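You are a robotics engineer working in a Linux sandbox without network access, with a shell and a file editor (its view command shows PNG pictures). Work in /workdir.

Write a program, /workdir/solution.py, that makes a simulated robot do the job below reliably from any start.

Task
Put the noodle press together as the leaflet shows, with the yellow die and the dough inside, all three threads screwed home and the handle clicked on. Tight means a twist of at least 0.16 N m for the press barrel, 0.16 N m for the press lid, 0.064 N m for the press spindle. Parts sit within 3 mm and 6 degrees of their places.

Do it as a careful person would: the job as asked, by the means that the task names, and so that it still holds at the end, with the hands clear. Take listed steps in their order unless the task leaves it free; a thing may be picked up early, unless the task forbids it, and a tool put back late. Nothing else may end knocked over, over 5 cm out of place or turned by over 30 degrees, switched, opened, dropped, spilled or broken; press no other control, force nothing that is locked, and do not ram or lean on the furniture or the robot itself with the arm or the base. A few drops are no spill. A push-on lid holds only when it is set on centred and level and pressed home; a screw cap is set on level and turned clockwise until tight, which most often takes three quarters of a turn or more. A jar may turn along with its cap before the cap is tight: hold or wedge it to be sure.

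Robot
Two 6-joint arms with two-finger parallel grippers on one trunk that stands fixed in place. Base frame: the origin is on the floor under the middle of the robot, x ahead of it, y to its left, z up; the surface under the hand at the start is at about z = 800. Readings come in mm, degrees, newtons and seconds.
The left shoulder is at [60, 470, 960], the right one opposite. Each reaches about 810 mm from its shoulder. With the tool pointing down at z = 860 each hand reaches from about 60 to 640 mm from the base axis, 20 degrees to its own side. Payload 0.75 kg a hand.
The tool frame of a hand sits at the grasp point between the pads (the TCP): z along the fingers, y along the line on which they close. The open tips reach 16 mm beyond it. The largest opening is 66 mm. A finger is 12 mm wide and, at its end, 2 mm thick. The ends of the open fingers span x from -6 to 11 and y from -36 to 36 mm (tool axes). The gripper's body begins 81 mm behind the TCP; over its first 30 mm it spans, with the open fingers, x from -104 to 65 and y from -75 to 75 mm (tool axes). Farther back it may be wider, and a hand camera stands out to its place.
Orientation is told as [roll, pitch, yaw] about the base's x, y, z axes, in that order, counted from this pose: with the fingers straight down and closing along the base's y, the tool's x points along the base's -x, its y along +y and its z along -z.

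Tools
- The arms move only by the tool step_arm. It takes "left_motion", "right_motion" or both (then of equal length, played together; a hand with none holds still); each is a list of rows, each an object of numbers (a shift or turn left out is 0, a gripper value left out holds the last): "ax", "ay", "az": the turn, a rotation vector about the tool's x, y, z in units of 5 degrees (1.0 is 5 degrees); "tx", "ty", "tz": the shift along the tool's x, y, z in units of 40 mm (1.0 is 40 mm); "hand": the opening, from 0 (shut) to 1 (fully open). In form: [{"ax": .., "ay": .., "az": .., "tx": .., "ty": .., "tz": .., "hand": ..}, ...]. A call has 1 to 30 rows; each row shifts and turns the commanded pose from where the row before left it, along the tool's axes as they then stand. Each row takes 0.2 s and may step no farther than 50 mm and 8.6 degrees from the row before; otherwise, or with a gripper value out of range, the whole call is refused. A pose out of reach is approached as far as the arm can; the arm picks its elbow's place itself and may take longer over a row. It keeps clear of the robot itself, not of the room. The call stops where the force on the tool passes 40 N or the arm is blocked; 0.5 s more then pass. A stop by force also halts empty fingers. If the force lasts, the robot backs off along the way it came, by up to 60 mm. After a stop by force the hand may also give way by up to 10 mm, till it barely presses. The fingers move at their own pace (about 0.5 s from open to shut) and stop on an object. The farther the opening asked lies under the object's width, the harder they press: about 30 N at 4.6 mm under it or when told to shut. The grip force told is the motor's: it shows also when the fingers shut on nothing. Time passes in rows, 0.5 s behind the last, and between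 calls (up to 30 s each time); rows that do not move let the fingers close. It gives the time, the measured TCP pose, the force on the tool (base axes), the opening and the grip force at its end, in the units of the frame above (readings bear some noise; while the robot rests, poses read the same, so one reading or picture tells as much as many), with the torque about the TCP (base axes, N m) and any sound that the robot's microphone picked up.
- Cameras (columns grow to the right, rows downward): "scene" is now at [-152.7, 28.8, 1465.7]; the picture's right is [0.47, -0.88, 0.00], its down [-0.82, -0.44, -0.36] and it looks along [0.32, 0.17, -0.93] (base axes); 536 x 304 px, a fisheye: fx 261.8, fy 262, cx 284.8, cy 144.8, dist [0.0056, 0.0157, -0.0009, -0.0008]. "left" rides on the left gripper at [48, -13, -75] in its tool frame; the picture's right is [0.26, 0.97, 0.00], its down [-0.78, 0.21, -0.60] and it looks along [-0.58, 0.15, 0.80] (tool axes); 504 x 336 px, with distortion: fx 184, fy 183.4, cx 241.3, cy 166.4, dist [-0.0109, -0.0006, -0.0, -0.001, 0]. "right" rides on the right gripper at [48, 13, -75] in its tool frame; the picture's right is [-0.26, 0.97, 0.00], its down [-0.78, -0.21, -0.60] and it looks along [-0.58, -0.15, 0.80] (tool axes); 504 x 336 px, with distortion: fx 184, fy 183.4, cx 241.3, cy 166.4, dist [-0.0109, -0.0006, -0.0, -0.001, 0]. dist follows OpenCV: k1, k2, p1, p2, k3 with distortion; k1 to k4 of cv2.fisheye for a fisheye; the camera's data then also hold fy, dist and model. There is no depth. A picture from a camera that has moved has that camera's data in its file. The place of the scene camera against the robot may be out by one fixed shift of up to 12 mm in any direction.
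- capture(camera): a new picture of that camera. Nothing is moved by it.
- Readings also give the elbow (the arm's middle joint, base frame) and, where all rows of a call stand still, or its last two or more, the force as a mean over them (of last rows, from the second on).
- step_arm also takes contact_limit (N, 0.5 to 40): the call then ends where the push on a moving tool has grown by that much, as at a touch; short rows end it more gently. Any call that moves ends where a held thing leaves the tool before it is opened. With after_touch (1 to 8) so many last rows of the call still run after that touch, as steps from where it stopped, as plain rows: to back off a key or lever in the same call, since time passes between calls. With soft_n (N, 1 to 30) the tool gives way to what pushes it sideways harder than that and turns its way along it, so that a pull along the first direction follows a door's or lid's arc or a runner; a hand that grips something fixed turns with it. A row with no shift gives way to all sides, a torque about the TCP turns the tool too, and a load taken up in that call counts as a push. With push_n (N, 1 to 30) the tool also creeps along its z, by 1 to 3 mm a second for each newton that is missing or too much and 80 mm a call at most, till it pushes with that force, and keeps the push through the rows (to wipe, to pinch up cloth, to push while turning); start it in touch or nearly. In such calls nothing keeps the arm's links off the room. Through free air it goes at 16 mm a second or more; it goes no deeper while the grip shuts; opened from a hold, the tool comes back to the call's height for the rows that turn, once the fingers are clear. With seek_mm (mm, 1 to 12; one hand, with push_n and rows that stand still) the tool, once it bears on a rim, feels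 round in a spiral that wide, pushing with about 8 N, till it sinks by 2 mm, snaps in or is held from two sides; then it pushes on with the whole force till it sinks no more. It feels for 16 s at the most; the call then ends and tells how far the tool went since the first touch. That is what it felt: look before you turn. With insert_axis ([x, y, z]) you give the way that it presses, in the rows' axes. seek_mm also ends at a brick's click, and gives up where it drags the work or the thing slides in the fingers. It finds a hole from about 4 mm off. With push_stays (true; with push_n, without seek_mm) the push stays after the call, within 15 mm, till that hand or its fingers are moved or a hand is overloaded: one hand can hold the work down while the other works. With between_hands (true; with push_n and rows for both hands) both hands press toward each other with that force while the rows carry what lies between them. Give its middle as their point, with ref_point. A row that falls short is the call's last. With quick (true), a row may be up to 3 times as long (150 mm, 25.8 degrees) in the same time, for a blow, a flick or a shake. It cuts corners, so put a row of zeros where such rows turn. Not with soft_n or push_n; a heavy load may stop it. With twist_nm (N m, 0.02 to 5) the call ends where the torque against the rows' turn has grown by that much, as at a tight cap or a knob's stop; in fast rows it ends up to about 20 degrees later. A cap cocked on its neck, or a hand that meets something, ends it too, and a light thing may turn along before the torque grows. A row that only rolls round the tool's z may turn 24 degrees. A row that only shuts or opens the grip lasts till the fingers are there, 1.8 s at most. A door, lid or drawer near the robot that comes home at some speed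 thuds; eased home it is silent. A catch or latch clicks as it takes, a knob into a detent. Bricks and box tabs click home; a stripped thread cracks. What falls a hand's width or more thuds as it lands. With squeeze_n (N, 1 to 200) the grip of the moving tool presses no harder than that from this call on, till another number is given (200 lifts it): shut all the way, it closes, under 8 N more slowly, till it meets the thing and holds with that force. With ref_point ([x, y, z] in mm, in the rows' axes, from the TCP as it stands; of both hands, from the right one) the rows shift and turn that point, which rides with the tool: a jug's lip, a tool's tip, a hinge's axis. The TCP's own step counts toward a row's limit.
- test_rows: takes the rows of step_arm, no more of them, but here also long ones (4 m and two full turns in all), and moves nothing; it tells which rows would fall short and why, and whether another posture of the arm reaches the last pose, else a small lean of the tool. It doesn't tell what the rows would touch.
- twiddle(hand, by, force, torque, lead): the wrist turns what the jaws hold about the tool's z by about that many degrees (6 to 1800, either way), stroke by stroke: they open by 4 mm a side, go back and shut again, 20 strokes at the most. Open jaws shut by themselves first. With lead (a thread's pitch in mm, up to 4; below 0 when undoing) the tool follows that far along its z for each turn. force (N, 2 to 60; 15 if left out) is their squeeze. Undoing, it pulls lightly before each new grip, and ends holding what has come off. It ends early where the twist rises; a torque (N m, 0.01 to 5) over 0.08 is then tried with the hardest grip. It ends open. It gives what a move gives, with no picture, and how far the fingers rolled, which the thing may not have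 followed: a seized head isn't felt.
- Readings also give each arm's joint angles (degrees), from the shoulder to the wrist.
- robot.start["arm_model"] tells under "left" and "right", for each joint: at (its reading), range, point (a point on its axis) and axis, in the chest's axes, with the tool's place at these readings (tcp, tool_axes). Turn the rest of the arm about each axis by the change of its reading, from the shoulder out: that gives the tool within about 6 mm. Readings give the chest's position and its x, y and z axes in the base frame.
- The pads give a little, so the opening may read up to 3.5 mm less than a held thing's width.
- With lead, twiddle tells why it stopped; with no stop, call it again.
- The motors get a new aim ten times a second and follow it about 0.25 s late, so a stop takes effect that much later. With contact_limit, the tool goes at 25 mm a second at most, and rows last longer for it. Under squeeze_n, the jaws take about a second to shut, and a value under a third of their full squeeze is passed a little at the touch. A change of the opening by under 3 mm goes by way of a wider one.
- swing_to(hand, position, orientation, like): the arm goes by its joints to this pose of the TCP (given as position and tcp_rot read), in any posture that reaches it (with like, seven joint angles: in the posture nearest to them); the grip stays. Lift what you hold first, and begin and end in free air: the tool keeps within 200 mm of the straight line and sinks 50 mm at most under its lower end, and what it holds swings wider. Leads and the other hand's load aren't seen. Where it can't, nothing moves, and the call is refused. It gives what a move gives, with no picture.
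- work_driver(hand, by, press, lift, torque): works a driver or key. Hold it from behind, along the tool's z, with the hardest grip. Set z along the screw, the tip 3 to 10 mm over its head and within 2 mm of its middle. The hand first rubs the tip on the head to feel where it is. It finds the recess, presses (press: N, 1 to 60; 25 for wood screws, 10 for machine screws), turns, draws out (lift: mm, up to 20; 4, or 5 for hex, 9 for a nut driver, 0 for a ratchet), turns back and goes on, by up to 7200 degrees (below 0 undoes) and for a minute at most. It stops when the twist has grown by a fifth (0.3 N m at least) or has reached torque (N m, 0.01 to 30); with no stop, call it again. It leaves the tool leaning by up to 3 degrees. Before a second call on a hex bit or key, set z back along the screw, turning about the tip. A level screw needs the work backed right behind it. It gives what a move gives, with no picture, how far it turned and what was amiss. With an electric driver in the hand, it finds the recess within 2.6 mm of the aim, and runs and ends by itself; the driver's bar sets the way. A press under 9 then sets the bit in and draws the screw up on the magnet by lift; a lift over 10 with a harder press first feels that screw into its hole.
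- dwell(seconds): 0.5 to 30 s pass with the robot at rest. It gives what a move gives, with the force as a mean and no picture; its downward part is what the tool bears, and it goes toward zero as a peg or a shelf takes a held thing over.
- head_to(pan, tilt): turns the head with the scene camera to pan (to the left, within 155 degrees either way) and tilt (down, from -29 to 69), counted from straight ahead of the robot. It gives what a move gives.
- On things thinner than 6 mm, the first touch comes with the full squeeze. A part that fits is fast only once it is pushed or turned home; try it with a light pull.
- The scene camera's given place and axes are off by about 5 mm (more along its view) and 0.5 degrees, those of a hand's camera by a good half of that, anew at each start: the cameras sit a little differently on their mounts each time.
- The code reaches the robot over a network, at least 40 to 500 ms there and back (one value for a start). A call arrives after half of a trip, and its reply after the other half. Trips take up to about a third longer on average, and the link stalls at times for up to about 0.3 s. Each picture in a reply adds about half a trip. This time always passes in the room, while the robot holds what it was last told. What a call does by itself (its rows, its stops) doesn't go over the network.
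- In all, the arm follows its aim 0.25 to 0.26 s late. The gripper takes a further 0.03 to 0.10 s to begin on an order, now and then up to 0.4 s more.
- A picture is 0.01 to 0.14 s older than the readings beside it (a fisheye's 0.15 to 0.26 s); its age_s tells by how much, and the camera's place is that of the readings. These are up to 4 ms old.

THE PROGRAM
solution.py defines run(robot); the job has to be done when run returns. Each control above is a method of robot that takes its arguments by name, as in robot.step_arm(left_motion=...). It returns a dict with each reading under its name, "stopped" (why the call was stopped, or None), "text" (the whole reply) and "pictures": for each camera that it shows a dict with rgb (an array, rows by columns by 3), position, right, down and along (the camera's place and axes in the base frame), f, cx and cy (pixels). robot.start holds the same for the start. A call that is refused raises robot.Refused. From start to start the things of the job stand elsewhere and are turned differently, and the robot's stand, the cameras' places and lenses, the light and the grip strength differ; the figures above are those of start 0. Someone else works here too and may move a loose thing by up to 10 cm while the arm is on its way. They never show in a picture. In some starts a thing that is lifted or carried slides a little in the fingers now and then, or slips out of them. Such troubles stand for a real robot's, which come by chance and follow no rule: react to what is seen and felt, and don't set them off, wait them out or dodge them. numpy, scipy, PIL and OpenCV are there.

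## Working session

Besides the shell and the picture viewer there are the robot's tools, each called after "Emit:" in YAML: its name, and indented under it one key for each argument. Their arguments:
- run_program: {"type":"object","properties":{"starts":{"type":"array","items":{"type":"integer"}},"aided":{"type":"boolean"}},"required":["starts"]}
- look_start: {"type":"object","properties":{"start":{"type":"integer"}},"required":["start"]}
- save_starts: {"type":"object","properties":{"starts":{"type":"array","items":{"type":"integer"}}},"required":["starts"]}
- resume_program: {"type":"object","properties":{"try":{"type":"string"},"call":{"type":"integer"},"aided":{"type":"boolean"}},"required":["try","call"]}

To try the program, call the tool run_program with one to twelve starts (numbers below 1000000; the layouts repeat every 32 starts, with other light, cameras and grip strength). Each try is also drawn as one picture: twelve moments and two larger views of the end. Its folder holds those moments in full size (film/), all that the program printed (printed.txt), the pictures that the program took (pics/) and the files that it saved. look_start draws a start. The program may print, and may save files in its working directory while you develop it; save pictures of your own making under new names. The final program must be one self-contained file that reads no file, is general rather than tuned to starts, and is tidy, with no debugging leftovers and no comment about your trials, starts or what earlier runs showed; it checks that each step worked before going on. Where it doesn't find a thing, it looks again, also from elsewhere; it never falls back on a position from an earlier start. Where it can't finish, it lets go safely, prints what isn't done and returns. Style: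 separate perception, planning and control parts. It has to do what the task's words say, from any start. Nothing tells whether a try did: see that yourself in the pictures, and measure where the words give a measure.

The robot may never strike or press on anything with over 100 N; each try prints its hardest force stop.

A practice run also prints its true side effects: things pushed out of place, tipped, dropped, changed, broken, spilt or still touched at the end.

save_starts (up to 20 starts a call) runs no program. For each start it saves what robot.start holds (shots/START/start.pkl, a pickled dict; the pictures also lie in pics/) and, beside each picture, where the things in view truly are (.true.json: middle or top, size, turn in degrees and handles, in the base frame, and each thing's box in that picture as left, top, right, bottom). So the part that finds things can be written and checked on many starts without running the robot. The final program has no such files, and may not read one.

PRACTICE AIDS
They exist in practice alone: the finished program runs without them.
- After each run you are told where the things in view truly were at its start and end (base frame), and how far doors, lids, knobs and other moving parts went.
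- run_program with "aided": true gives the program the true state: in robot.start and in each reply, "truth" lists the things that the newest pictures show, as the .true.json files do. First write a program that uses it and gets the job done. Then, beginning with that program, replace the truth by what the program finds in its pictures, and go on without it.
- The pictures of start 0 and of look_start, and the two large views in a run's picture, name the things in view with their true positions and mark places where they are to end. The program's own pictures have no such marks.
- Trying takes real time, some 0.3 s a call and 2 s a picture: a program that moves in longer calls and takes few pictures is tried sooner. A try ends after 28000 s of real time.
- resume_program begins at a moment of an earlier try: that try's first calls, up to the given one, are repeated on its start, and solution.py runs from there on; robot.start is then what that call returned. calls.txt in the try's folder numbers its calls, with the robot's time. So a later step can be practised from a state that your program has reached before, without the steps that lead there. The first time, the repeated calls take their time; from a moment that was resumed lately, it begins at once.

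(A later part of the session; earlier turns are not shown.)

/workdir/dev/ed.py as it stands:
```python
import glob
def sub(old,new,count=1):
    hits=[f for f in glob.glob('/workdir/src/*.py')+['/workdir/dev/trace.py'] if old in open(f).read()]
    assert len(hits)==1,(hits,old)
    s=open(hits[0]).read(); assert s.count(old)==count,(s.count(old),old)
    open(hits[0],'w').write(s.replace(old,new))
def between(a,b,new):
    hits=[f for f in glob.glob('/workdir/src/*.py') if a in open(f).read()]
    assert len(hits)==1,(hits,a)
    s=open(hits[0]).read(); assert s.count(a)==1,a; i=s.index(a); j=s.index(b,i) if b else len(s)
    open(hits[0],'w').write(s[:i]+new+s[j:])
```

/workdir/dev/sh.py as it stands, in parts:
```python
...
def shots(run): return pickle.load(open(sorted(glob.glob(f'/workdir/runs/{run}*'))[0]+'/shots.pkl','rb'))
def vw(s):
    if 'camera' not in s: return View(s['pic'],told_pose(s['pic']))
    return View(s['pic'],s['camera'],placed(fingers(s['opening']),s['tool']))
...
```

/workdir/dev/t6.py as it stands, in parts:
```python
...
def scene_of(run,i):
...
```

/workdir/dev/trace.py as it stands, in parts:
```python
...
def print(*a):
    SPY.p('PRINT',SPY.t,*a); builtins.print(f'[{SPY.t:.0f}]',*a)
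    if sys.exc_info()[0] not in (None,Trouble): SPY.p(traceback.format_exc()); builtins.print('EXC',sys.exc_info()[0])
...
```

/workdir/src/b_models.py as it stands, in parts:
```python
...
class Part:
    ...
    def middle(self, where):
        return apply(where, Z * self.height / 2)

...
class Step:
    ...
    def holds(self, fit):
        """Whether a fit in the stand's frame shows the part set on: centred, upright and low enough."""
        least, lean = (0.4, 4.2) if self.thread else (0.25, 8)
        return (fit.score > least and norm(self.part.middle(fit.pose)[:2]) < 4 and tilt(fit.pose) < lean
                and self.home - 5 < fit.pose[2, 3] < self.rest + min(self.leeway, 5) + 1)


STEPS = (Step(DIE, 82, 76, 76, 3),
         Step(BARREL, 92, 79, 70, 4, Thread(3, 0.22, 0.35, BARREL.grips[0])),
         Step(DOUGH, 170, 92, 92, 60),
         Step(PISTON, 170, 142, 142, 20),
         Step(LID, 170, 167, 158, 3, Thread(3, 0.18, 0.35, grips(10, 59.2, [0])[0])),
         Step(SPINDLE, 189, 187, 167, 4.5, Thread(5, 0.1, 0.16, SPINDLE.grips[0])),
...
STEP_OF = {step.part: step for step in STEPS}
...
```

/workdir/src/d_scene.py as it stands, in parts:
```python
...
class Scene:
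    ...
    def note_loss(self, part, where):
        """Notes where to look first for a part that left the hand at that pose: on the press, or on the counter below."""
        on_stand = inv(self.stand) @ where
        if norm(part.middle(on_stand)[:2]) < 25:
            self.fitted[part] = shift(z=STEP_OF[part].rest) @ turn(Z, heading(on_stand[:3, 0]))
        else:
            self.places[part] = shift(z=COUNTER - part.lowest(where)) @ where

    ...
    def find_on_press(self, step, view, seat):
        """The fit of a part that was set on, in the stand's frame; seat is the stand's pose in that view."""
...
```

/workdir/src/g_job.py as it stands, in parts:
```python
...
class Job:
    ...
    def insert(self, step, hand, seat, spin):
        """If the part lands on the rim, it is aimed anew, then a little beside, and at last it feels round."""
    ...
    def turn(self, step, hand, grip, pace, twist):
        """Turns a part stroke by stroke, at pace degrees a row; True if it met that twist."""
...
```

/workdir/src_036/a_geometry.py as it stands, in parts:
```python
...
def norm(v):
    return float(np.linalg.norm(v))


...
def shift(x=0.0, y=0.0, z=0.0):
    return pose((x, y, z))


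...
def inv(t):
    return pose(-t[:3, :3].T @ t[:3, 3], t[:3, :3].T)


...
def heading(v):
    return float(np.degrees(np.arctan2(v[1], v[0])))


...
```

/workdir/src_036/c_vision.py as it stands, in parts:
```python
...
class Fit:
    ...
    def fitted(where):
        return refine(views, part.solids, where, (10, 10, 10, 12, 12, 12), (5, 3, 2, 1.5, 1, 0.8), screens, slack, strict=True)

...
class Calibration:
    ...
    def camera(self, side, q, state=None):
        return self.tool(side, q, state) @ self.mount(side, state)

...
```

```bash
cd /workdir/dev; cat > /tmp/fp.py <<'E'
import sys; sys.path.insert(0,'/workdir/dev')
from t6 import *
for run in sorted(glob.glob('/workdir/runs/036_*'))[:12]:
    run=run.split('/')[-1]; S=shots(run); out=[]
    for step,absent in ((STEPS[2],lambda s:'barrel' in s['fast'] and 'dough' not in s['fitted']),(STEPS[3],lambda s:'dough' in s['fitted'] and 'piston' not in s['fitted'])):
        idx=[i for i,s in enumerate(S) if 'fitted' in s and 'camera' in s and absent(s) and any(f[0]=='press' for f in s['fits']) and s['opening']>3]
        for i in idx[:3]:
            sc,pl,_=scene_of(run,i); s=S[i]; v=vw(s); seat=v.camera@[f for f in s['fits'] if f[0]=='press'][-1][2]
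            sc.fitted[step.part]=shift(z=step.rest); f=sc.find_on_press(step,v,seat)
            out.append(f'{step.part.name[0]}{i}:{f.score:.2f}{"HOLD" if step.holds(f) else ""}')
    print(run,*out)
E
OMP_NUM_THREADS=1 timeout 500 python3 /tmp/fp.py; grep -h 'find_on_press \(dough\|piston\)' ../runs/03[3-6]_*/log.txt | awk '{print $2,$3}' | sort | awk '{a[$1]=a[$1]" "substr($2,3)} END{for(k in a)print k,a[k]}'
```

```text
036_start153 d52:0.21 d53:0.22 d54:0.00 p55:0.18 p92:0.20 p93:0.11
036_start154 d55:0.20 d56:0.17 d57:0.24 p58:0.12 p65:0.13 p66:0.08
036_start155 d50:0.07 d51:0.08 d52:0.14 p53:0.24 p72:0.01 p78:0.13
036_start156 d53:0.23 d54:0.16 d55:0.16 p56:0.06 p61:0.13 p62:0.07
036_start157 d55:0.32HOLD d56:0.15 d57:0.37HOLD p58:0.25 p63:0.27HOLD p64:0.12
036_start158 d62:0.12 d63:0.06 d64:0.03 p65:0.00 p70:0.06 p71:0.20
036_start159 d50:0.14 d51:0.12 d52:0.03 p53:0.12 p58:0.21 p59:0.09
036_start160 d74:0.04 d75:0.39HOLD d76:0.36HOLD p78:0.17 p79:0.20 p85:0.17
036_start161 d55:0.06 d56:0.20 d57:0.18 p58:0.00 p63:0.07 p64:0.07
036_start162 d56:0.21 d57:0.15 d58:0.33HOLD p59:0.18 p80:0.19 p81:0.08
036_start163 d55:0.09 d56:0.10 d57:0.20 p58:0.24 p63:0.12 p64:0.09
036_start168 d59:0.15 d60:0.16 d61:0.14 p62:0.00 p67:0.21 p68:0.12
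dough  .14 .14 .23 .27 .33 .34 .36 .37 .38 .39 .42 .42 .43 .44 .47 .48 .49 .49 .50 .50 .52 .54 .56 .57 .57 .57 .57 .59 .62 .64 .65 .66 .66 .72 .73 .75 .75 .75 .75 .76 .77 .77 .79 .80 .80 .81
piston  .28 .37 .47 .48 .49 .49 .50 .50 .51 .51 .53 .54 .55 .55 .55 .57 .59 .59 .60 .61 .64 .64 .65 .65 .66 .66 .66 .67 .67 .67 .68 .68 .70 .71 .71 .71 .73 .74 .75 .78 .80 .80 .81 .85 .89
```

```bash
cd /workdir; cat > /tmp/e4.py <<'E'
import sys; sys.path.insert(0,'/workdir/dev')
from ed import *
sub('''        on_stand = inv(self.stand) @ where
        if norm(part.middle(on_stand)[:2]) < 25:
            self.fitted[part] = shift(z=STEP_OF[part].rest) @ turn(Z, heading(on_stand[:3, 0]))
''','''        step, on_stand = STEP_OF[part], inv(self.stand) @ where
        if norm(part.middle(on_stand)[:2]) < (8 if step.inside else 30):
            self.fitted[part] = shift(z=step.rest) @ turn(Z, heading(on_stand[:3, 0]))
''')
E
python3 /tmp/e4.py; python3 dev/build.py; cat dev/build.py; sed -n 20,100p dev/trace.py | grep -n "wrap(\|def " | cut -c1-110 | head -50
```

```text
2755 lines
"""build.py [final]: writes solution.py; without 'final' the tracing tail is added"""
import glob,sys
s=''.join(open(f).read() for f in sorted(glob.glob('/workdir/src/*.py')))
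if 'final' not in sys.argv: s+='\n\n'+open('/workdir/dev/trace.py').read()
open('/workdir/solution.py','w').write(s); print(len(s.splitlines()),'lines')
10:def print(*a):
13:def TR(part):
16:def PS(part,w): return f"{part.middle(w)} t{tilt(w):.0f}"
17:def wrapm(owner,name,after=None,before=None):
19:    def w(*a,**k):
28:def keep(name,solids,w,view=None):
31:def _look(r,h):
33:def G(g): return 'none' if g is None else f"{g.side} w{g.grip.width} lean{tilt(g.grip.tool@DOWN):.0f} tool-
34:def _ex(r,part,views,centre,reach,*a,**k):
38:def _refine(r,views,solids,*a,**k):
70:def _init2(j,robot): _init(j,robot); SPY.job=j
73:def run(robot):
```

```bash
cd /workdir; for f in runs/03[3-6]_*/log.txt; do n=$(grep -c 'PRINT' $f); grep -h PRINT $f | grep -v 'put together\|Not done' | sed 's/PRINT [0-9.]* //'; done | sort | uniq -c | sort -rn
```

```text
     19 piston: the fingers did not close on it as they should
      9 spindle: the spindle is not to be seen
      9 lid: the arm was stopped on its way
      7 lid: it cannot be set on the way it is held
      6 lid: it is no longer where it was
      5 lid: the fingers did not close on it as they should
      4 dough: the arm was stopped on its way
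      3 piston: the arm was stopped on its way
      3 lid: it slipped out of the fingers
      3 lid: it is not between the fingers
      3 die: it is no longer where it was
      2 piston: there is no way for the arm
      2 piston: it is no longer where it was
      2 piston: it cannot be set on the way it is held
      2 handle: it is no longer where it was
      2 dough: it slipped out of the fingers
      2 dough: it is no longer where it was
      2 die: the arm was stopped on its way
      2 barrel: it slipped out of the fingers
      1 spindle: it slipped out of the fingers
      1 spindle: it binds before it is home
      1 piston: the fingers met something on the way to it
      1 lid: there is no way for the arm
      1 lid: the other hand cannot take it
      1 lid: it does not sit right on the press
      1 lid: it does not get into the hand as it should
      1 handle: the arm was stopped on its way
      1 die: the press is not where it was
      1 die: the fingers did not close on it as they should
      1 barrel: the arm was stopped on its way
      1 barrel: it is not between the fingers
```

```bash
cd /workdir; for f in $(grep -l 'not between the fingers' runs/03[2-6]_*/log.txt); do echo $f; grep -v '^  #' $f | grep -B4 -A5 'not between the fingers' | cut -c1-150 | head -24; done
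```

```text
runs/032_start68/log.txt
find_press s0.79 sh0.31 d[-0.4 -0.2  0.6 -0.1 -0.3  0.2] at[358.4 129.3] y-89.7 T[360 133 841] t0 y-89 z0 
approach True [ 0.4  0.1 -0.7  0.2  0.2  0. ] 
track lid d[ 0.2 -1.   1.3] T[360 133 983] t0 y-155 z167 
track LOST 
PRINT 619.5 lid: it is not between the fingers
> recover 
> carry_out lid t=623.6 cpu=116
find_press s0.82 sh0.31 d[ 0.3 -0.1  1.2 -0.2  0.2  0. ] at[358.3 129.4] y-89.5 T[360 132 841] t0 y-89 z0 
find_on_press lid s0.18 sh1.00 [ -0.4  -1.  158.2] t2.1 T[326 110  15] t180 y74 z-800 
find_press s0.78 sh0.33 d[ 0.2 -0.2 -0.3  0.  -0.3  0.1] at[358.2 129.3] y-89.5 T[360 132 841] t0 y-89 z0 
runs/033_start105/log.txt
find_press s0.77 sh0.36 d[-4.5 -1.9 -0.2  3.1 -3.7  0.6] at[339.  116.4] y-90.4 T[335 120 841] t0 y-90 z0 
observe REJECTED 
approach True [-0.6 -0.  -0.1  0.  -0.  -0.2] 
track LOST 
PRINT 282.5 barrel: it is not between the fingers
> recover 
> carry_out barrel t=286.9 cpu=75
find_large stand s0.44 [327.7 128.8 801.1] y-90 cpu1.1
find_press s0.52 sh0.21 d[ 7.9 -0.1  0.3  3.   2.9 -0.7] at[328.3 129.8] y-90.0 T[335 120 841] t0 y-90 z0 cpu1.8
find_on_press barrel s0.74 sh0.95 [ 0.2  0.1 70.8] t2.6 T[335 120 929] t0 y92 z79 
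runs/033_start112/log.txt
find_press s0.78 sh0.33 d[-2.1 -0.7  1.6 -0.2 -1.4  0.5] at[360.5 152.4] y-83.0 T[361 156 841] t0 y-82 z0 
approach True [ 0.5  0.8  0.7 -0.2 -0.1 -0. ] 
track lid d[-3.4 -4.1  0.5] T[357 154 985] t5 y133 z166 
track LOST 
PRINT 553.2 lid: it is not between the fingers
> recover 
> carry_out lid t=556.6 cpu=112
find_press s0.82 sh0.28 d[-0.6 -0.2  0.6 -0.3 -1.  -0. ] at[359.9 153. ] y-82.6 T[361 156 841] t0 y-82 z0 
find_on_press lid s0.32 sh0.97 [ -1.4  -0.4 155.9] t3.4 T[278 127 815] t180 y106 z0 
> screw lid t=556.6 cpu=112
find_press s0.87 sh0.33 d[-0.7  0.   0.7 -0.3 -1.  -0.1] at[359.7 152.8] y-82.6 T[361 156 841] t0 y-82 z0 
approach True [-1.3 -0.5 -0.4  0.1  0.1 -0.3] 
track LOST 
PRINT 566.7 lid: it is not between the fingers
> recover 
> carry_out lid t=570.2 cpu=113
find_press s0.83 sh0.33 d[-0.5  0.1  0.5 -0.1 -0.5 -0.1] at[359.6 152.8] y-82.7 T[361 156 841] t0 y-82 z0 
find_on_press lid s0.25 sh0.96 [ -2.5  -0.5 156.1] t2.0 T[278 127 815] t180 y106 z0 
> screw lid t=570.2 cpu=114
find_press s0.86 sh0.32 d[-0.9  0.2  0.3 -0.2 -0.9  0.1] at[359.6 152.9] y-82.8 T[361 156 841] t0 y-82 z0 
approach True [ 0.3 -0.2  1.7 -0.2 -0.3 -0.1] 
track LOST 
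PRINT 580.0 lid: it is not between the fingers
> recover 
```

```bash
cd /workdir; cp -r src src_037; python3 dev/build.py; python3 -m pyflakes solution.py 2>/dev/null | head; tail -5 solution.py
```

```text
2755 lines
        SPY.p('END t',SPY.t,'cpu',time.process_time())
        for s in SPY.shots: s['fits']=[(n,[dict(so.__dict__) for so in sol],w) for n,sol,w in s['fits']]
        pickle.dump(SPY.shots,open('shots.pkl','wb'))
        if SPY.job:
            c=SPY.job.calibration; pickle.dump(dict(state=c.state,cov=c.covariance,mounts=c.mounts,truth=SPY.truth,start={k:v for k,v in robot.start.items() if k!='pictures'},ground=SPY.job.scene.ground and {k:v for k,v in SPY.job.scene.ground.__dict__.items() if k!='clutter'}),open('cal.pkl','wb'))
```

Emit:
run_program:
  starts: [164,165,166,167,169,170,171,172,173,174,175,190]
  aided: true

```text
start 164: the program ran to its end; ended at 1256 s after 563 calls; force stops 0; side effects: noodle spindle on the floor; picture: runs/037_start164/film.png
truly, at the start (base frame, mm): noodle press stand middle [435.0, 70.0, 841.0], turned -90.0 degrees; yellow noodle die middle [470.0, 435.0, 818.0], turned -12.0 degrees; dough log middle [421.0, 329.0, 835.0], turned 97.0 degrees; press piston middle [595.0, 97.0, 812.0], turned -45.0 degrees; press barrel middle [435.0, -44.0, 858.0], turned 0.0 degrees; press lid middle [444.0, -151.0, 825.0], turned 107.0 degrees; press spindle middle [326.0, 24.0, 846.0], turned -40.0 degrees; press handle middle [565.0, -329.0, 816.0], turned 88.0 degrees; blue noodle die middle [362.0, 266.0, 818.0], turned -97.0 degrees; white draining board middle [425.0, -175.0, 820.0], turned -90.0 degrees; white draining board middle [417.0, 334.0, 805.0], turned -97.0 degrees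; green noodle die middle [382.0, 415.0, 818.0], turned -97.0 degrees; large folded baking paper sheet middle [632.0, 25.0, 800.0], its own corners [[553.0, -155.0, 800.0], [553.0, -155.0, 800.0], [552.0, 205.0, 800.0], [552.0, 205.0, 800.0]], 52% lying open
truly, at the end (base frame, mm): noodle press stand middle [359.0, 122.0, 841.0], turned -92.0 degrees; press barrel middle [359.0, 122.0, 920.0], turned 42.0 degrees; press lid middle [359.0, 122.0, 974.0], turned -151.0 degrees; press spindle middle [299.0, -28.0, 11.0], turned -175.0 degrees; press handle middle [565.0, -329.0, 816.0], turned 88.0 degrees; green noodle die middle [381.0, 417.0, 818.0], turned -98.0 degrees; white draining board middle [415.0, 337.0, 805.0], turned -98.0 degrees; blue noodle die middle [361.0, 269.0, 818.0], turned -97.0 degrees; noodle press leaflet middle [640.0, 435.0, 933.0], turned -90.0 degrees; dish cloth middle [199.0, 775.0, 811.0], its own corners [[146.0, 809.0, 801.0], [131.0, 741.0, 803.0], [226.0, 664.0, 803.0], [305.0, 872.0, 801.0]], 51% lying open
truly, parts that move: kettle switch turns from 0 (shut) to 14 (open) degrees: 0 at the start, 0 to 0 on the way, 0 at the end; kettle lid turns from 0 (shut) to 82 (open) degrees: -0 at the start, -0 to -0 on the way, -0 at the end; kitchen scale tare button slides from 0 (shut) to 2 (open) mm: -0 at the start, -0 to -0 on the way, -0 at the end; left wide cupboard door turns from 0 (shut) to 108 (open) degrees: 0 at the start, 0 to 0 on the way, 0 at the end; top drawer slides from 0 (shut) to 595 (open) mm: 0 at the start, 0 to 0 on the way, 0 at the end; second drawer slides from 0 (shut) to 595 (open) mm: 0 at the start, 0 to 0 on the way, 0 at the end; carton flap turns from 0 (shut) to 170 (open) degrees: 0 at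 the start, 0 to 0 on the way, 0 at the end
[793] spindle: it does not sit right on the press
[923] spindle: the spindle is not to be seen
EXC <class '<run_path>.Missing'>
[1065] spindle: the spindle is not to be seen
EXC <class '<run_path>.Missing'>
[1214] spindle: the spindle is not to be seen
EXC <class '<run_path>.Missing'>
[1256] Not done: spindle, handle

start 165: the program ran to its end; ended at 1128 s after 521 calls; force stops 0; side effects: none; picture: runs/037_start165/film.png
truly, at the start (base frame, mm): noodle press stand middle [463.0, 154.0, 841.0], turned 85.0 degrees; yellow noodle die middle [549.0, 509.0, 818.0], turned -79.0 degrees; dough log middle [437.0, 401.0, 835.0], turned 174.0 degrees; press piston middle [668.0, 221.0, 812.0], turned 166.0 degrees; press barrel middle [548.0, -10.0, 860.0], turned 118.0 degrees; press lid middle [550.0, -151.0, 825.0], turned 96.0 degrees; press spindle middle [463.0, -129.0, 856.0], turned -152.0 degrees; press handle middle [386.0, -80.0, 826.0], turned -64.0 degrees; blue noodle die middle [426.0, 327.0, 818.0], turned -91.0 degrees; white draining board middle [473.0, 401.0, 805.0], turned -91.0 degrees; green noodle die middle [430.0, 477.0, 818.0], turned -91.0 degrees; white draining board middle [461.0, -72.0, 820.0], turned -89.0 degrees; noodle press leaflet middle [690.0, 535.0, 933.0], turned -90.0 degrees; large folded baking paper sheet middle [682.0, 125.0, 800.0], its own corners [[603.0, -55.0, 800.0], [603.0, -55.0, 800.0], [602.0, 305.0, 800.0], [602.0, 305.0, 800.0]], 52% lying open
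truly, at the end (base frame, mm): noodle press stand middle [423.0, 195.0, 841.0], turned 84.0 degrees; press barrel middle [423.0, 195.0, 920.0], turned 59.0 degrees; press lid middle [423.0, 195.0, 974.0], turned -16.0 degrees; press spindle middle [423.0, 195.0, 1013.0], turned -86.0 degrees; press handle middle [423.0, 195.0, 1061.0], turned -96.0 degrees; green noodle die middle [430.0, 477.0, 818.0], turned -91.0 degrees; blue noodle die middle [426.0, 327.0, 818.0], turned -91.0 degrees; white draining board middle [473.0, 401.0, 805.0], turned -91.0 degrees
truly, parts that move: kitchen scale tare button slides from 0 (shut) to 2 (open) mm: -0 at the start, -0 to -0 on the way, -0 at the end; kettle switch turns from 0 (shut) to 14 (open) degrees: 0 at the start, 0 to 0 on the way, 0 at the end; kettle lid turns from 0 (shut) to 82 (open) degrees: -0 at the start, -0 to -0 on the way, -0 at the end; top drawer slides from 0 (shut) to 595 (open) mm: 0 at the start, 0 to 0 on the way, 0 at the end; left wide cupboard door turns from 0 (shut) to 108 (open) degrees: 0 at the start, 0 to 0 on the way, 0 at the end; second drawer slides from 0 (shut) to 595 (open) mm: 0 at the start, 0 to 0 on the way, 0 at the end
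[1128] The press is put together.

start 166: the program ran to its end; ended at 1653 s after 901 calls; force stops 0; side effects: none; picture: runs/037_start166/film.png
truly, at the start (base frame, mm): noodle press stand middle [407.0, 185.0, 841.0], turned -77.0 degrees; yellow noodle die middle [462.0, 538.0, 818.0], turned 148.0 degrees; dough log middle [488.0, 376.0, 835.0], turned 27.0 degrees; press piston middle [545.0, 173.0, 812.0], turned -88.0 degrees; press barrel middle [494.0, 28.0, 860.0], turned -176.0 degrees; press lid middle [567.0, -233.0, 815.0], turned -117.0 degrees; press spindle middle [609.0, -41.0, 846.0], turned -93.0 degrees; press handle middle [352.0, -164.0, 826.0], turned -73.0 degrees; blue noodle die middle [383.0, 362.0, 818.0], turned -88.0 degrees; white draining board middle [425.0, 438.0, 805.0], turned -88.0 degrees; green noodle die middle [377.0, 512.0, 818.0], turned -88.0 degrees; noodle press leaflet middle [640.0, 535.0, 933.0], turned -90.0 degrees; kettle switch middle [754.0, 332.0, 838.0], turned to 0.0 degrees (shut 0.0, open 14.0)
truly, at the end (base frame, mm): noodle press stand middle [408.0, 185.0, 841.0], turned -77.0 degrees; press barrel middle [408.0, 185.0, 920.0], turned -176.0 degrees; press lid middle [408.0, 185.0, 974.0], turned 17.0 degrees; press spindle middle [408.0, 185.0, 1016.0], turned 25.0 degrees; press handle middle [408.0, 185.0, 1064.0], turned -77.0 degrees; green noodle die middle [377.0, 512.0, 818.0], turned -88.0 degrees; blue noodle die middle [383.0, 362.0, 818.0], turned -88.0 degrees; white draining board middle [425.0, 438.0, 805.0], turned -88.0 degrees; noodle press leaflet middle [640.0, 535.0, 933.0], turned -90.0 degrees
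truly, parts that move: kettle switch turns from 0 (shut) to 14 (open) degrees: 0 at the start, 0 to 0 on the way, 0 at the end; kitchen scale tare button slides from 0 (shut) to 2 (open) mm: -0 at the start, -0 to -0 on the way, -0 at the end; kettle lid turns from 0 (shut) to 82 (open) degrees: -0 at the start, -0 to -0 on the way, -0 at the end; left wide cupboard door turns from 0 (shut) to 108 (open) degrees: 0 at the start, 0 to 0 on the way, 0 at the end; top drawer slides from 0 (shut) to 595 (open) mm: 0 at the start, 0 to 0 on the way, 0 at the end; carton flap turns from 0 (shut) to 170 (open) degrees: 0 at the start, 0 to 0 on the way, 0 at the end; second drawer slides from 0 (shut) to 595 (open) mm: 0 at the start, 0 to 0 on the way, 0 at the end
[176] die: the arm was stopped on its way
[536] dough: the arm was stopped on its way
[1186] spindle: it binds before it is home
[1235] spindle: it binds before it is home
[1282] spindle: it binds before it is home
[1325] spindle: it binds before it is home
[1368] spindle: it binds before it is home
[1409] spindle: it binds before it is home
[1451] spindle: it binds before it is home
[1496] spindle: it binds before it is home
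[1653] The press is put together.

start 167: the program ran to its end; ended at 1382 s after 594 calls; force stops 0; side effects: none; picture: runs/037_start167/film.png
truly, at the start (base frame, mm): noodle press stand middle [400.0, 102.0, 841.0], turned -104.0 degrees; yellow noodle die middle [370.0, 536.0, 808.0], turned -168.0 degrees; dough log middle [384.0, 355.0, 835.0], turned -165.0 degrees; press piston middle [496.0, 239.0, 819.0], turned 78.0 degrees; press barrel middle [442.0, -105.0, 860.0], turned -22.0 degrees; press lid middle [366.0, -211.0, 825.0], turned -38.0 degrees; press spindle middle [541.0, 180.0, 846.0], turned 7.0 degrees; press handle middle [533.0, 53.0, 816.0], turned -94.0 degrees; blue noodle die middle [380.0, 283.0, 818.0], turned -87.0 degrees; white draining board middle [421.0, 360.0, 805.0], turned -87.0 degrees; white draining board middle [426.0, -167.0, 820.0], turned -101.0 degrees; green noodle die middle [372.0, 433.0, 818.0], turned -87.0 degrees; noodle press leaflet middle [640.0, 485.0, 933.0], turned -90.0 degrees; large folded baking paper sheet middle [632.0, 75.0, 800.0], its own corners [[553.0, -105.0, 800.0], [553.0, -105.0, 800.0], [552.0, 255.0, 800.0], [552.0, 255.0, 800.0]], 52% lying open
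truly, at the end (base frame, mm): noodle press stand middle [400.0, 102.0, 841.0], turned -104.0 degrees; press barrel middle [400.0, 102.0, 920.0], turned 45.0 degrees; press lid middle [400.0, 102.0, 974.0], turned -146.0 degrees; press spindle middle [400.0, 102.0, 1013.0], turned -34.0 degrees; press handle middle [400.0, 102.0, 1061.0], turned -104.0 degrees; green noodle die middle [372.0, 433.0, 818.0], turned -87.0 degrees; white draining board middle [421.0, 360.0, 805.0], turned -87.0 degrees; blue noodle die middle [380.0, 283.0, 818.0], turned -87.0 degrees; noodle press leaflet middle [640.0, 485.0, 933.0], turned -90.0 degrees
truly, parts that move: kettle switch turns from 0 (shut) to 14 (open) degrees: 0 at the start, 0 to 0 on the way, 0 at the end; kitchen scale tare button slides from 0 (shut) to 2 (open) mm: -0 at the start, -0 to -0 on the way, -0 at the end; left wide cupboard door turns from 0 (shut) to 108 (open) degrees: 0 at the start, 0 to 0 on the way, 0 at the end; top drawer slides from 0 (shut) to 595 (open) mm: 0 at the start, 0 to 0 on the way, 0 at the end; second drawer slides from 0 (shut) to 595 (open) mm: 0 at the start, 0 to 0 on the way, 0 at the end; kettle lid turns from 0 (shut) to 82 (open) degrees: -0 at the start, -0 to -0 on the way, -0 at the end
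[200] die: the arm was stopped on its way
[654] dough: the arm was stopped on its way
[1382] The press is put together.

start 169: the program ran to its end; ended at 1697 s after 731 calls; force stops 0; side effects: none; picture: runs/037_start169/film.png
truly, at the start (base frame, mm): noodle press stand middle [335.0, 120.0, 841.0], turned -90.0 degrees; yellow noodle die middle [216.0, 126.0, 808.0], turned 136.0 degrees; dough log middle [210.0, 257.0, 825.0], turned -31.0 degrees; press piston middle [374.0, 436.0, 822.0], turned -164.0 degrees; press barrel middle [380.0, -312.0, 825.0], turned -172.0 degrees; press lid middle [405.0, -160.0, 825.0], turned 171.0 degrees; press spindle middle [448.0, 47.0, 846.0], turned -133.0 degrees; press handle middle [252.0, -273.0, 812.0], turned -21.0 degrees; blue noodle die middle [284.0, 280.0, 818.0], turned -86.0 degrees; white draining board middle [329.0, -137.0, 820.0], turned -88.0 degrees; white draining board middle [324.0, 358.0, 805.0], turned -86.0 degrees; green noodle die middle [274.0, 429.0, 818.0], turned -86.0 degrees; large folded baking paper sheet middle [532.0, 75.0, 800.0], its own corners [[453.0, -105.0, 800.0], [453.0, -105.0, 800.0], [452.0, 255.0, 800.0], [452.0, 255.0, 800.0]], 52% lying open; noodle press leaflet middle [540.0, 485.0, 933.0], turned -90.0 degrees; kettle switch middle [653.0, 283.0, 838.0], turned to 0.0 degrees (shut 0.0, open 14.0); kettle lid middle [751.0, 335.0, 1015.0], turned to -0.0 degrees (shut 0.0, open 82.0)
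truly, at the end (base frame, mm): noodle press stand middle [334.0, 120.0, 841.0], turned -90.0 degrees; press barrel middle [334.0, 120.0, 920.0], turned 92.0 degrees; press lid middle [334.0, 120.0, 974.0], turned 159.0 degrees; press spindle middle [334.0, 120.0, 1013.0], turned -19.0 degrees; press handle middle [334.0, 120.0, 1061.0], turned 180.0 degrees; green noodle die middle [274.0, 429.0, 818.0], turned -86.0 degrees; white draining board middle [324.0, 358.0, 805.0], turned -86.0 degrees; noodle press leaflet middle [540.0, 485.0, 933.0], turned -90.0 degrees; blue noodle die middle [284.0, 280.0, 818.0], turned -86.0 degrees
truly, parts that move: kettle switch turns from 0 (shut) to 14 (open) degrees: 0 at the start, 0 to 0 on the way, 0 at the end; kettle lid turns from 0 (shut) to 82 (open) degrees: -0 at the start, -0 to -0 on the way, -0 at the end; kitchen scale tare button slides from 0 (shut) to 2 (open) mm: -0 at the start, -0 to -0 on the way, -0 at the end; carton flap turns from 0 (shut) to 170 (open) degrees: 0 at the start, 0 to 0 on the way, 0 at the end; front dust tab turns from 0 (shut) to 150 (open) degrees: -0 at the start, -0 to -0 on the way, -0 at the end; right wide cupboard door turns from 0 (shut) to 108 (open) degrees: 0 at the start, 0 to 0 on the way, 0 at the end
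[652] lid: it slipped out of the fingers
[1266] handle: it slipped out of the fingers
[1447] handle: it does not sit right on the press
[1697] The press is put together.

start 170: the program ran to its end; ended at 1161 s after 524 calls; force stops 0; side effects: none; picture: runs/037_start170/film.png
truly, at the start (base frame, mm): noodle press stand middle [354.0, 114.0, 841.0], turned 6.0 degrees; yellow noodle die middle [376.0, 432.0, 818.0], turned -60.0 degrees; dough log middle [348.0, 547.0, 820.0], turned -7.0 degrees; press piston middle [218.0, 104.0, 812.0], turned 167.0 degrees; press barrel middle [371.0, -284.0, 850.0], turned 115.0 degrees; press lid middle [439.0, -31.0, 821.0], turned -101.0 degrees; press spindle middle [366.0, -89.0, 856.0], turned -155.0 degrees; press handle middle [251.0, -210.0, 826.0], turned 137.0 degrees; white draining board middle [318.0, -121.0, 820.0], turned -91.0 degrees; blue noodle die middle [267.0, 304.0, 818.0], turned -91.0 degrees; white draining board middle [313.0, 379.0, 805.0], turned -91.0 degrees; green noodle die middle [269.0, 454.0, 818.0], turned -91.0 degrees; large folded baking paper sheet middle [532.0, 75.0, 800.0], its own corners [[453.0, -105.0, 800.0], [453.0, -105.0, 800.0], [452.0, 255.0, 800.0], [452.0, 255.0, 800.0]], 52% lying open; noodle press leaflet middle [540.0, 485.0, 933.0], turned -90.0 degrees; kettle switch middle [653.0, 283.0, 838.0], turned to 0.0 degrees (shut 0.0, open 14.0); unwrapped baking paper roll middle [665.0, -165.0, 825.0], turned 0.0 degrees
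truly, at the end (base frame, mm): noodle press stand middle [354.0, 114.0, 841.0], turned 6.0 degrees; press barrel middle [354.0, 114.0, 920.0], turned 16.0 degrees; press lid middle [354.0, 114.0, 974.0], turned 85.0 degrees; press spindle middle [354.0, 114.0, 1013.0], turned -175.0 degrees; press handle middle [354.0, 114.0, 1061.0], turned -174.0 degrees; green noodle die middle [269.0, 454.0, 818.0], turned -91.0 degrees; white draining board middle [313.0, 379.0, 805.0], turned -91.0 degrees; blue noodle die middle [267.0, 304.0, 818.0], turned -91.0 degrees; noodle press leaflet middle [540.0, 485.0, 933.0], turned -90.0 degrees
truly, parts that move: kettle switch turns from 0 (shut) to 14 (open) degrees: 0 at the start, 0 to 0 on the way, 0 at the end; kitchen scale tare button slides from 0 (shut) to 2 (open) mm: -0 at the start, -0 to -0 on the way, -0 at the end; kettle lid turns from 0 (shut) to 82 (open) degrees: -0 at the start, -0 to -0 on the way, -0 at the end; carton flap turns from 0 (shut) to 170 (open) degrees: 0 at the start, 0 to 0 on the way, 0 at the end
[582] lid: the arm was stopped on its way
[1161] The press is put together.

start 171: the program ran to its end; ended at 979 s after 496 calls; force stops 0; side effects: none; picture: runs/037_start171/film.png
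truly, at the start (base frame, mm): noodle press stand middle [301.0, 62.0, 841.0], turned 98.0 degrees; yellow noodle die middle [350.0, 219.0, 818.0], turned 177.0 degrees; dough log middle [454.0, 180.0, 825.0], turned 15.0 degrees; press piston middle [208.0, 269.0, 820.0], turned -91.0 degrees; press barrel middle [423.0, -119.0, 860.0], turned -113.0 degrees; press lid middle [402.0, -311.0, 822.0], turned -24.0 degrees; press spindle middle [363.0, -204.0, 856.0], turned 144.0 degrees; press handle middle [267.0, -296.0, 826.0], turned -165.0 degrees; white draining board middle [343.0, -183.0, 820.0], turned -90.0 degrees; blue noodle die middle [265.0, 254.0, 818.0], turned -90.0 degrees; white draining board middle [310.0, 330.0, 805.0], turned -90.0 degrees; large folded baking paper sheet middle [532.0, 25.0, 800.0], its own corners [[453.0, -155.0, 800.0], [453.0, -155.0, 800.0], [452.0, 205.0, 800.0], [452.0, 205.0, 800.0]], 52% lying open; green noodle die middle [265.0, 404.0, 818.0], turned -90.0 degrees; noodle press leaflet middle [540.0, 435.0, 933.0], turned -90.0 degrees; kettle switch middle [653.0, 233.0, 838.0], turned to 0.0 degrees (shut 0.0, open 14.0); unwrapped baking paper roll middle [665.0, -215.0, 825.0], turned 0.0 degrees
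truly, at the end (base frame, mm): noodle press stand middle [302.0, 62.0, 841.0], turned 98.0 degrees; press barrel middle [302.0, 62.0, 920.0], turned -131.0 degrees; press lid middle [302.0, 62.0, 974.0], turned -178.0 degrees; press spindle middle [302.0, 62.0, 1013.0], turned -163.0 degrees; press handle middle [302.0, 62.0, 1061.0], turned 98.0 degrees; green noodle die middle [265.0, 404.0, 818.0], turned -90.0 degrees; white draining board middle [310.0, 330.0, 805.0], turned -90.0 degrees; noodle press leaflet middle [540.0, 435.0, 933.0], turned -90.0 degrees; blue noodle die middle [265.0, 254.0, 818.0], turned -90.0 degrees; white draining board middle [343.0, -183.0, 820.0], turned -90.0 degrees
truly, parts that move: kettle switch turns from 0 (shut) to 14 (open) degrees: 0 at the start, 0 to 0 on the way, 0 at the end; kitchen scale tare button slides from 0 (shut) to 2 (open) mm: -0 at the start, -0 to -0 on the way, -0 at the end; kettle lid turns from 0 (shut) to 82 (open) degrees: -0 at the start, -0 to -0 on the way, -0 at the end; left wide cupboard door turns from 0 (shut) to 108 (open) degrees: 0 at the start, 0 to 0 on the way, 0 at the end; carton flap turns from 0 (shut) to 170 (open) degrees: 0 at the start, 0 to 0 on the way, 0 at the end
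[501] lid: it slipped out of the fingers
[979] The press is put together.

start 172: the program ran to its end; ended at 1046 s after 523 calls; force stops 0; side effects: none; picture: runs/037_start172/film.png
truly, at the start (base frame, mm): noodle press stand middle [463.0, 94.0, 841.0], turned 92.0 degrees; yellow noodle die middle [340.0, 63.0, 808.0], turned 94.0 degrees; dough log middle [494.0, 294.0, 835.0], turned -70.0 degrees; press piston middle [451.0, 452.0, 819.0], turned -83.0 degrees; press barrel middle [499.0, -358.0, 850.0], turned 160.0 degrees; press lid middle [389.0, -153.0, 825.0], turned 1.0 degrees; press spindle middle [487.0, -154.0, 856.0], turned -170.0 degrees; press handle middle [500.0, -40.0, 816.0], turned 173.0 degrees; blue noodle die middle [373.0, 243.0, 818.0], turned -85.0 degrees; white draining board middle [425.0, -175.0, 820.0], turned -90.0 degrees; white draining board middle [411.0, 322.0, 805.0], turned -85.0 degrees; green noodle die middle [360.0, 393.0, 818.0], turned -85.0 degrees; large folded baking paper sheet middle [632.0, 25.0, 800.0], its own corners [[553.0, -155.0, 800.0], [553.0, -155.0, 800.0], [552.0, 205.0, 800.0], [552.0, 205.0, 800.0]], 52% lying open
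truly, at the end (base frame, mm): noodle press stand middle [361.0, 90.0, 841.0], turned 88.0 degrees; press barrel middle [361.0, 90.0, 920.0], turned 144.0 degrees; press lid middle [361.0, 90.0, 974.0], turned -87.0 degrees; press spindle middle [361.0, 90.0, 1013.0], turned -151.0 degrees; press handle middle [361.0, 90.0, 1061.0], turned -92.0 degrees; green noodle die middle [360.0, 393.0, 818.0], turned -85.0 degrees; white draining board middle [411.0, 322.0, 805.0], turned -85.0 degrees; blue noodle die middle [373.0, 243.0, 818.0], turned -85.0 degrees; noodle press leaflet middle [632.0, 486.0, 933.0], turned -90.0 degrees; dish cloth middle [199.0, 775.0, 811.0], its own corners [[146.0, 809.0, 801.0], [131.0, 741.0, 803.0], [226.0, 664.0, 803.0], [305.0, 872.0, 801.0]], 51% lying open
truly, parts that move: kettle switch turns from 0 (shut) to 14 (open) degrees: 0 at the start, 0 to 0 on the way, 0 at the end; kettle lid turns from 0 (shut) to 82 (open) degrees: -0 at the start, -0 to -0 on the way, -0 at the end; right wide cupboard door turns from 0 (shut) to 108 (open) degrees: 0 at the start, 0 to 0 on the way, 0 at the end; kitchen scale tare button slides from 0 (shut) to 2 (open) mm: -0 at the start, -0 to -0 on the way, -0 at the end; top drawer slides from 0 (shut) to 595 (open) mm: 0 at the start, 0 to 0 on the way, 0 at the end; carton flap turns from 0 (shut) to 170 (open) degrees: 0 at the start, 0 to 0 on the way, 0 at the end; second drawer slides from 0 (shut) to 595 (open) mm: 0 at the start, 0 to 0 on the way, 0 at the end; left wide cupboard door turns from 0 (shut) to 108 (open) degrees: 0 at the start, 0 to 0 on the way, 0 at the end
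[1046] The press is put together.

start 173: the program ran to its end; ended at 922 s after 483 calls; force stops 0; side effects: none; picture: runs/037_start173/film.png
truly, at the start (base frame, mm): noodle press stand middle [343.0, 188.0, 841.0], turned 6.0 degrees; yellow noodle die middle [213.0, 371.0, 813.0], turned 96.0 degrees; dough log middle [345.0, 385.0, 835.0], turned 81.0 degrees; press piston middle [330.0, 569.0, 817.0], turned -12.0 degrees; press barrel middle [243.0, -44.0, 860.0], turned 65.0 degrees; press lid middle [501.0, 99.0, 816.0], turned 18.0 degrees; press spindle middle [239.0, 74.0, 846.0], turned -150.0 degrees; press handle middle [273.0, -184.0, 826.0], turned 52.0 degrees; white draining board middle [325.0, -75.0, 820.0], turned -90.0 degrees; blue noodle die middle [277.0, 360.0, 818.0], turned -87.0 degrees; noodle press leaflet middle [540.0, 535.0, 933.0], turned -90.0 degrees; white draining board middle [319.0, 437.0, 805.0], turned -87.0 degrees; green noodle die middle [270.0, 510.0, 818.0], turned -87.0 degrees; large folded baking paper sheet middle [532.0, 125.0, 800.0], its own corners [[453.0, -55.0, 800.0], [453.0, -55.0, 800.0], [452.0, 305.0, 800.0], [452.0, 305.0, 800.0]], 52% lying open; kettle lid middle [751.0, 384.0, 1015.0], turned to -0.0 degrees (shut 0.0, open 82.0); kettle switch middle [654.0, 332.0, 838.0], turned to 0.0 degrees (shut 0.0, open 14.0)
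truly, at the end (base frame, mm): noodle press stand middle [343.0, 188.0, 841.0], turned 6.0 degrees; press barrel middle [343.0, 188.0, 920.0], turned 94.0 degrees; press lid middle [343.0, 188.0, 974.0], turned -62.0 degrees; press spindle middle [343.0, 188.0, 1013.0], turned -133.0 degrees; press handle middle [343.0, 188.0, 1061.0], turned -174.0 degrees; green noodle die middle [270.0, 510.0, 818.0], turned -87.0 degrees; blue noodle die middle [277.0, 360.0, 818.0], turned -87.0 degrees; white draining board middle [319.0, 437.0, 805.0], turned -87.0 degrees; noodle press leaflet middle [540.0, 535.0, 933.0], turned -90.0 degrees
truly, parts that move: kettle lid turns from 0 (shut) to 82 (open) degrees: -0 at the start, -0 to -0 on the way, -0 at the end; kettle switch turns from 0 (shut) to 14 (open) degrees: 0 at the start, 0 to 0 on the way, 0 at the end; kitchen scale tare button slides from 0 (shut) to 2 (open) mm: -0 at the start, -0 to -0 on the way, -0 at the end
[922] The press is put together.

start 174: the program ran to its end; ended at 1376 s after 649 calls; force stops 0; side effects: none; picture: runs/037_start174/film.png
truly, at the start (base frame, mm): noodle press stand middle [486.0, 59.0, 841.0], turned -96.0 degrees; yellow noodle die middle [364.0, 283.0, 810.0], turned 178.0 degrees; dough log middle [518.0, 487.0, 825.0], turned -19.0 degrees; press piston middle [624.0, 157.0, 812.0], turned -129.0 degrees; press barrel middle [515.0, -351.0, 850.0], turned 129.0 degrees; press lid middle [396.0, -133.0, 824.0], turned 111.0 degrees; press spindle middle [496.0, -129.0, 856.0], turned 47.0 degrees; press handle middle [389.0, -336.0, 816.0], turned 71.0 degrees; white draining board middle [497.0, -170.0, 820.0], turned -91.0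 degrees; blue noodle die middle [430.0, 240.0, 818.0], turned -90.0 degrees; white draining board middle [475.0, 315.0, 805.0], turned -90.0 degrees; green noodle die middle [430.0, 390.0, 818.0], turned -90.0 degrees
truly, at the end (base frame, mm): noodle press stand middle [407.0, 114.0, 841.0], turned -93.0 degrees; press barrel middle [407.0, 114.0, 920.0], turned 30.0 degrees; press lid middle [407.0, 114.0, 974.0], turned 33.0 degrees; press spindle middle [407.0, 114.0, 1013.0], turned 116.0 degrees; press handle middle [407.0, 114.0, 1061.0], turned -94.0 degrees; green noodle die middle [430.0, 390.0, 818.0], turned -90.0 degrees; white draining board middle [475.0, 315.0, 805.0], turned -90.0 degrees; blue noodle die middle [430.0, 240.0, 818.0], turned -90.0 degrees; dish cloth middle [249.0, 775.0, 811.0], its own corners [[196.0, 809.0, 801.0], [181.0, 741.0, 803.0], [276.0, 664.0, 803.0], [355.0, 872.0, 801.0]], 51% lying open
truly, parts that move: kettle switch turns from 0 (shut) to 14 (open) degrees: 0 at the start, 0 to 0 on the way, 0 at the end; kettle lid turns from 0 (shut) to 82 (open) degrees: -0 at the start, -0 to -0 on the way, -0 at the end; kitchen scale tare button slides from 0 (shut) to 2 (open) mm: -0 at the start, -0 to -0 on the way, -0 at the end; left wide cupboard door turns from 0 (shut) to 108 (open) degrees: 0 at the start, 0 to 0 on the way, 0 at the end; top drawer slides from 0 (shut) to 595 (open) mm: 0 at the start, 0 to 0 on the way, 0 at the end; carton flap turns from 0 (shut) to 170 (open) degrees: 0 at the start, 0 to 0 on the way, 0 at the end; second drawer slides from 0 (shut) to 595 (open) mm: 0 at the start, 0 to 0 on the way, 0 at the end; right wide cupboard door turns from 0 (shut) to 108 (open) degrees: 0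 at the start, 0 to 0 on the way, 0 at the end
[273] barrel: the arm was stopped on its way
[336] barrel: the arm was stopped on its way
[1376] The press is put together.

start 175: the program ran to its end; ended at 1038 s after 530 calls; force stops 0; side effects: none; picture: runs/037_start175/film.png
truly, at the start (base frame, mm): noodle press stand middle [368.0, 117.0, 841.0], turned -86.0 degrees; yellow noodle die middle [360.0, 373.0, 818.0], turned 0.0 degrees; dough log middle [441.0, 399.0, 835.0], turned 81.0 degrees; press piston middle [522.0, 110.0, 812.0], turned 52.0 degrees; press barrel middle [374.0, -215.0, 860.0], turned -84.0 degrees; press lid middle [499.0, -75.0, 816.0], turned 76.0 degrees; press spindle middle [494.0, -163.0, 846.0], turned -143.0 degrees; press handle middle [293.0, -165.0, 826.0], turned -79.0 degrees; white draining board middle [360.0, -121.0, 820.0], turned -91.0 degrees; blue noodle die middle [330.0, 289.0, 818.0], turned -86.0 degrees; white draining board middle [369.0, 367.0, 805.0], turned -86.0 degrees; green noodle die middle [319.0, 439.0, 818.0], turned -86.0 degrees; large folded baking paper sheet middle [582.0, 75.0, 800.0], its own corners [[503.0, -105.0, 800.0], [503.0, -105.0, 800.0], [502.0, 255.0, 800.0], [502.0, 255.0, 800.0]], 52% lying open; unwrapped baking paper roll middle [715.0, -165.0, 825.0], turned 0.0 degrees
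truly, at the end (base frame, mm): noodle press stand middle [367.0, 118.0, 841.0], turned -87.0 degrees; press barrel middle [367.0, 118.0, 920.0], turned -27.0 degrees; press lid middle [367.0, 118.0, 974.0], turned 94.0 degrees; press spindle middle [367.0, 118.0, 1013.0], turned -160.0 degrees; press handle middle [367.0, 118.0, 1061.0], turned -85.0 degrees; green noodle die middle [319.0, 439.0, 818.0], turned -86.0 degrees; white draining board middle [369.0, 367.0, 805.0], turned -86.0 degrees; blue noodle die middle [330.0, 289.0, 818.0], turned -86.0 degrees; noodle press leaflet middle [590.0, 485.0, 933.0], turned -90.0 degrees
truly, parts that move: kitchen scale tare button slides from 0 (shut) to 2 (open) mm: -0 at the start, -0 to -0 on the way, -0 at the end; kettle switch turns from 0 (shut) to 14 (open) degrees: 0 at the start, 0 to 0 on the way, 0 at the end; kettle lid turns from 0 (shut) to 82 (open) degrees: -0 at the start, -0 to -0 on the way, -0 at the end; left wide cupboard door turns from 0 (shut) to 108 (open) degrees: 0 at the start, 0 to 0 on the way, 0 at the end; top drawer slides from 0 (shut) to 595 (open) mm: 0 at the start, 0 to 0 on the way, 0 at the end; second drawer slides from 0 (shut) to 595 (open) mm: 0 at the start, 0 to 0 on the way, 0 at the end
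[1038] The press is put together.

start 190: the program ran to its end; ended at 1261 s after 620 calls; force stops 0; side effects: none; picture: runs/037_start190/film.png
truly, at the start (base frame, mm): noodle press stand middle [468.0, 54.0, 841.0], turned 16.0 degrees; yellow noodle die middle [366.0, 186.0, 808.0], turned 177.0 degrees; dough log middle [532.0, 234.0, 835.0], turned 7.0 degrees; press piston middle [501.0, 415.0, 822.0], turned -159.0 degrees; press barrel middle [386.0, -187.0, 860.0], turned 161.0 degrees; press lid middle [655.0, -303.0, 815.0], turned 104.0 degrees; press spindle middle [457.0, -166.0, 856.0], turned 92.0 degrees; press handle middle [528.0, -307.0, 816.0], turned -74.0 degrees; blue noodle die middle [430.0, 272.0, 818.0], turned -91.0 degrees; white draining board middle [475.0, -175.0, 820.0], turned -90.0 degrees; white draining board middle [476.0, 347.0, 805.0], turned -91.0 degrees; green noodle die middle [432.0, 422.0, 818.0], turned -91.0 degrees; large folded baking paper sheet middle [682.0, 25.0, 800.0], its own corners [[603.0, -155.0, 800.0], [603.0, -155.0, 800.0], [602.0, 205.0, 800.0], [602.0, 205.0, 800.0]], 52% lying open
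truly, at the end (base frame, mm): noodle press stand middle [431.0, 107.0, 841.0], turned 12.0 degrees; press barrel middle [431.0, 107.0, 920.0], turned -128.0 degrees; press lid middle [431.0, 107.0, 974.0], turned 102.0 degrees; press spindle middle [431.0, 107.0, 1013.0], turned 104.0 degrees; press handle middle [431.0, 107.0, 1061.0], turned -167.0 degrees; green noodle die middle [432.0, 422.0, 818.0], turned -91.0 degrees; blue noodle die middle [430.0, 272.0, 818.0], turned -91.0 degrees; white draining board middle [476.0, 347.0, 805.0], turned -91.0 degrees; dish cloth middle [249.0, 775.0, 811.0], its own corners [[196.0, 809.0, 801.0], [181.0, 741.0, 803.0], [276.0, 664.0, 803.0], [355.0, 872.0, 801.0]], 51% lying open
truly, parts that move: kettle switch turns from 0 (shut) to 14 (open) degrees: 0 at the start, 0 to 0 on the way, 0 at the end; kettle lid turns from 0 (shut) to 82 (open) degrees: -0 at the start, -0 to -0 on the way, -0 at the end; kitchen scale tare button slides from 0 (shut) to 2 (open) mm: -0 at the start, -0 to -0 on the way, -0 at the end; right wide cupboard door turns from 0 (shut) to 108 (open) degrees: 0 at the start, 0 to 0 on the way, 0 at the end; top drawer slides from 0 (shut) to 595 (open) mm: 0 at the start, 0 to 0 on the way, 0 at the end; left wide cupboard door turns from 0 (shut) to 108 (open) degrees: 0 at the start, 0 to 0 on the way, 0 at the end; carton flap turns from 0 (shut) to 170 (open) degrees: 0 at the start, 0 to 0 on the way, 0 at the end; second drawer slides from 0 (shut) to 595 (open) mm: 0 at the start, 0 to 0 on the way, 0 at the end
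[963] spindle: the fingers met something on the way to it
[1261] The press is put together.
```

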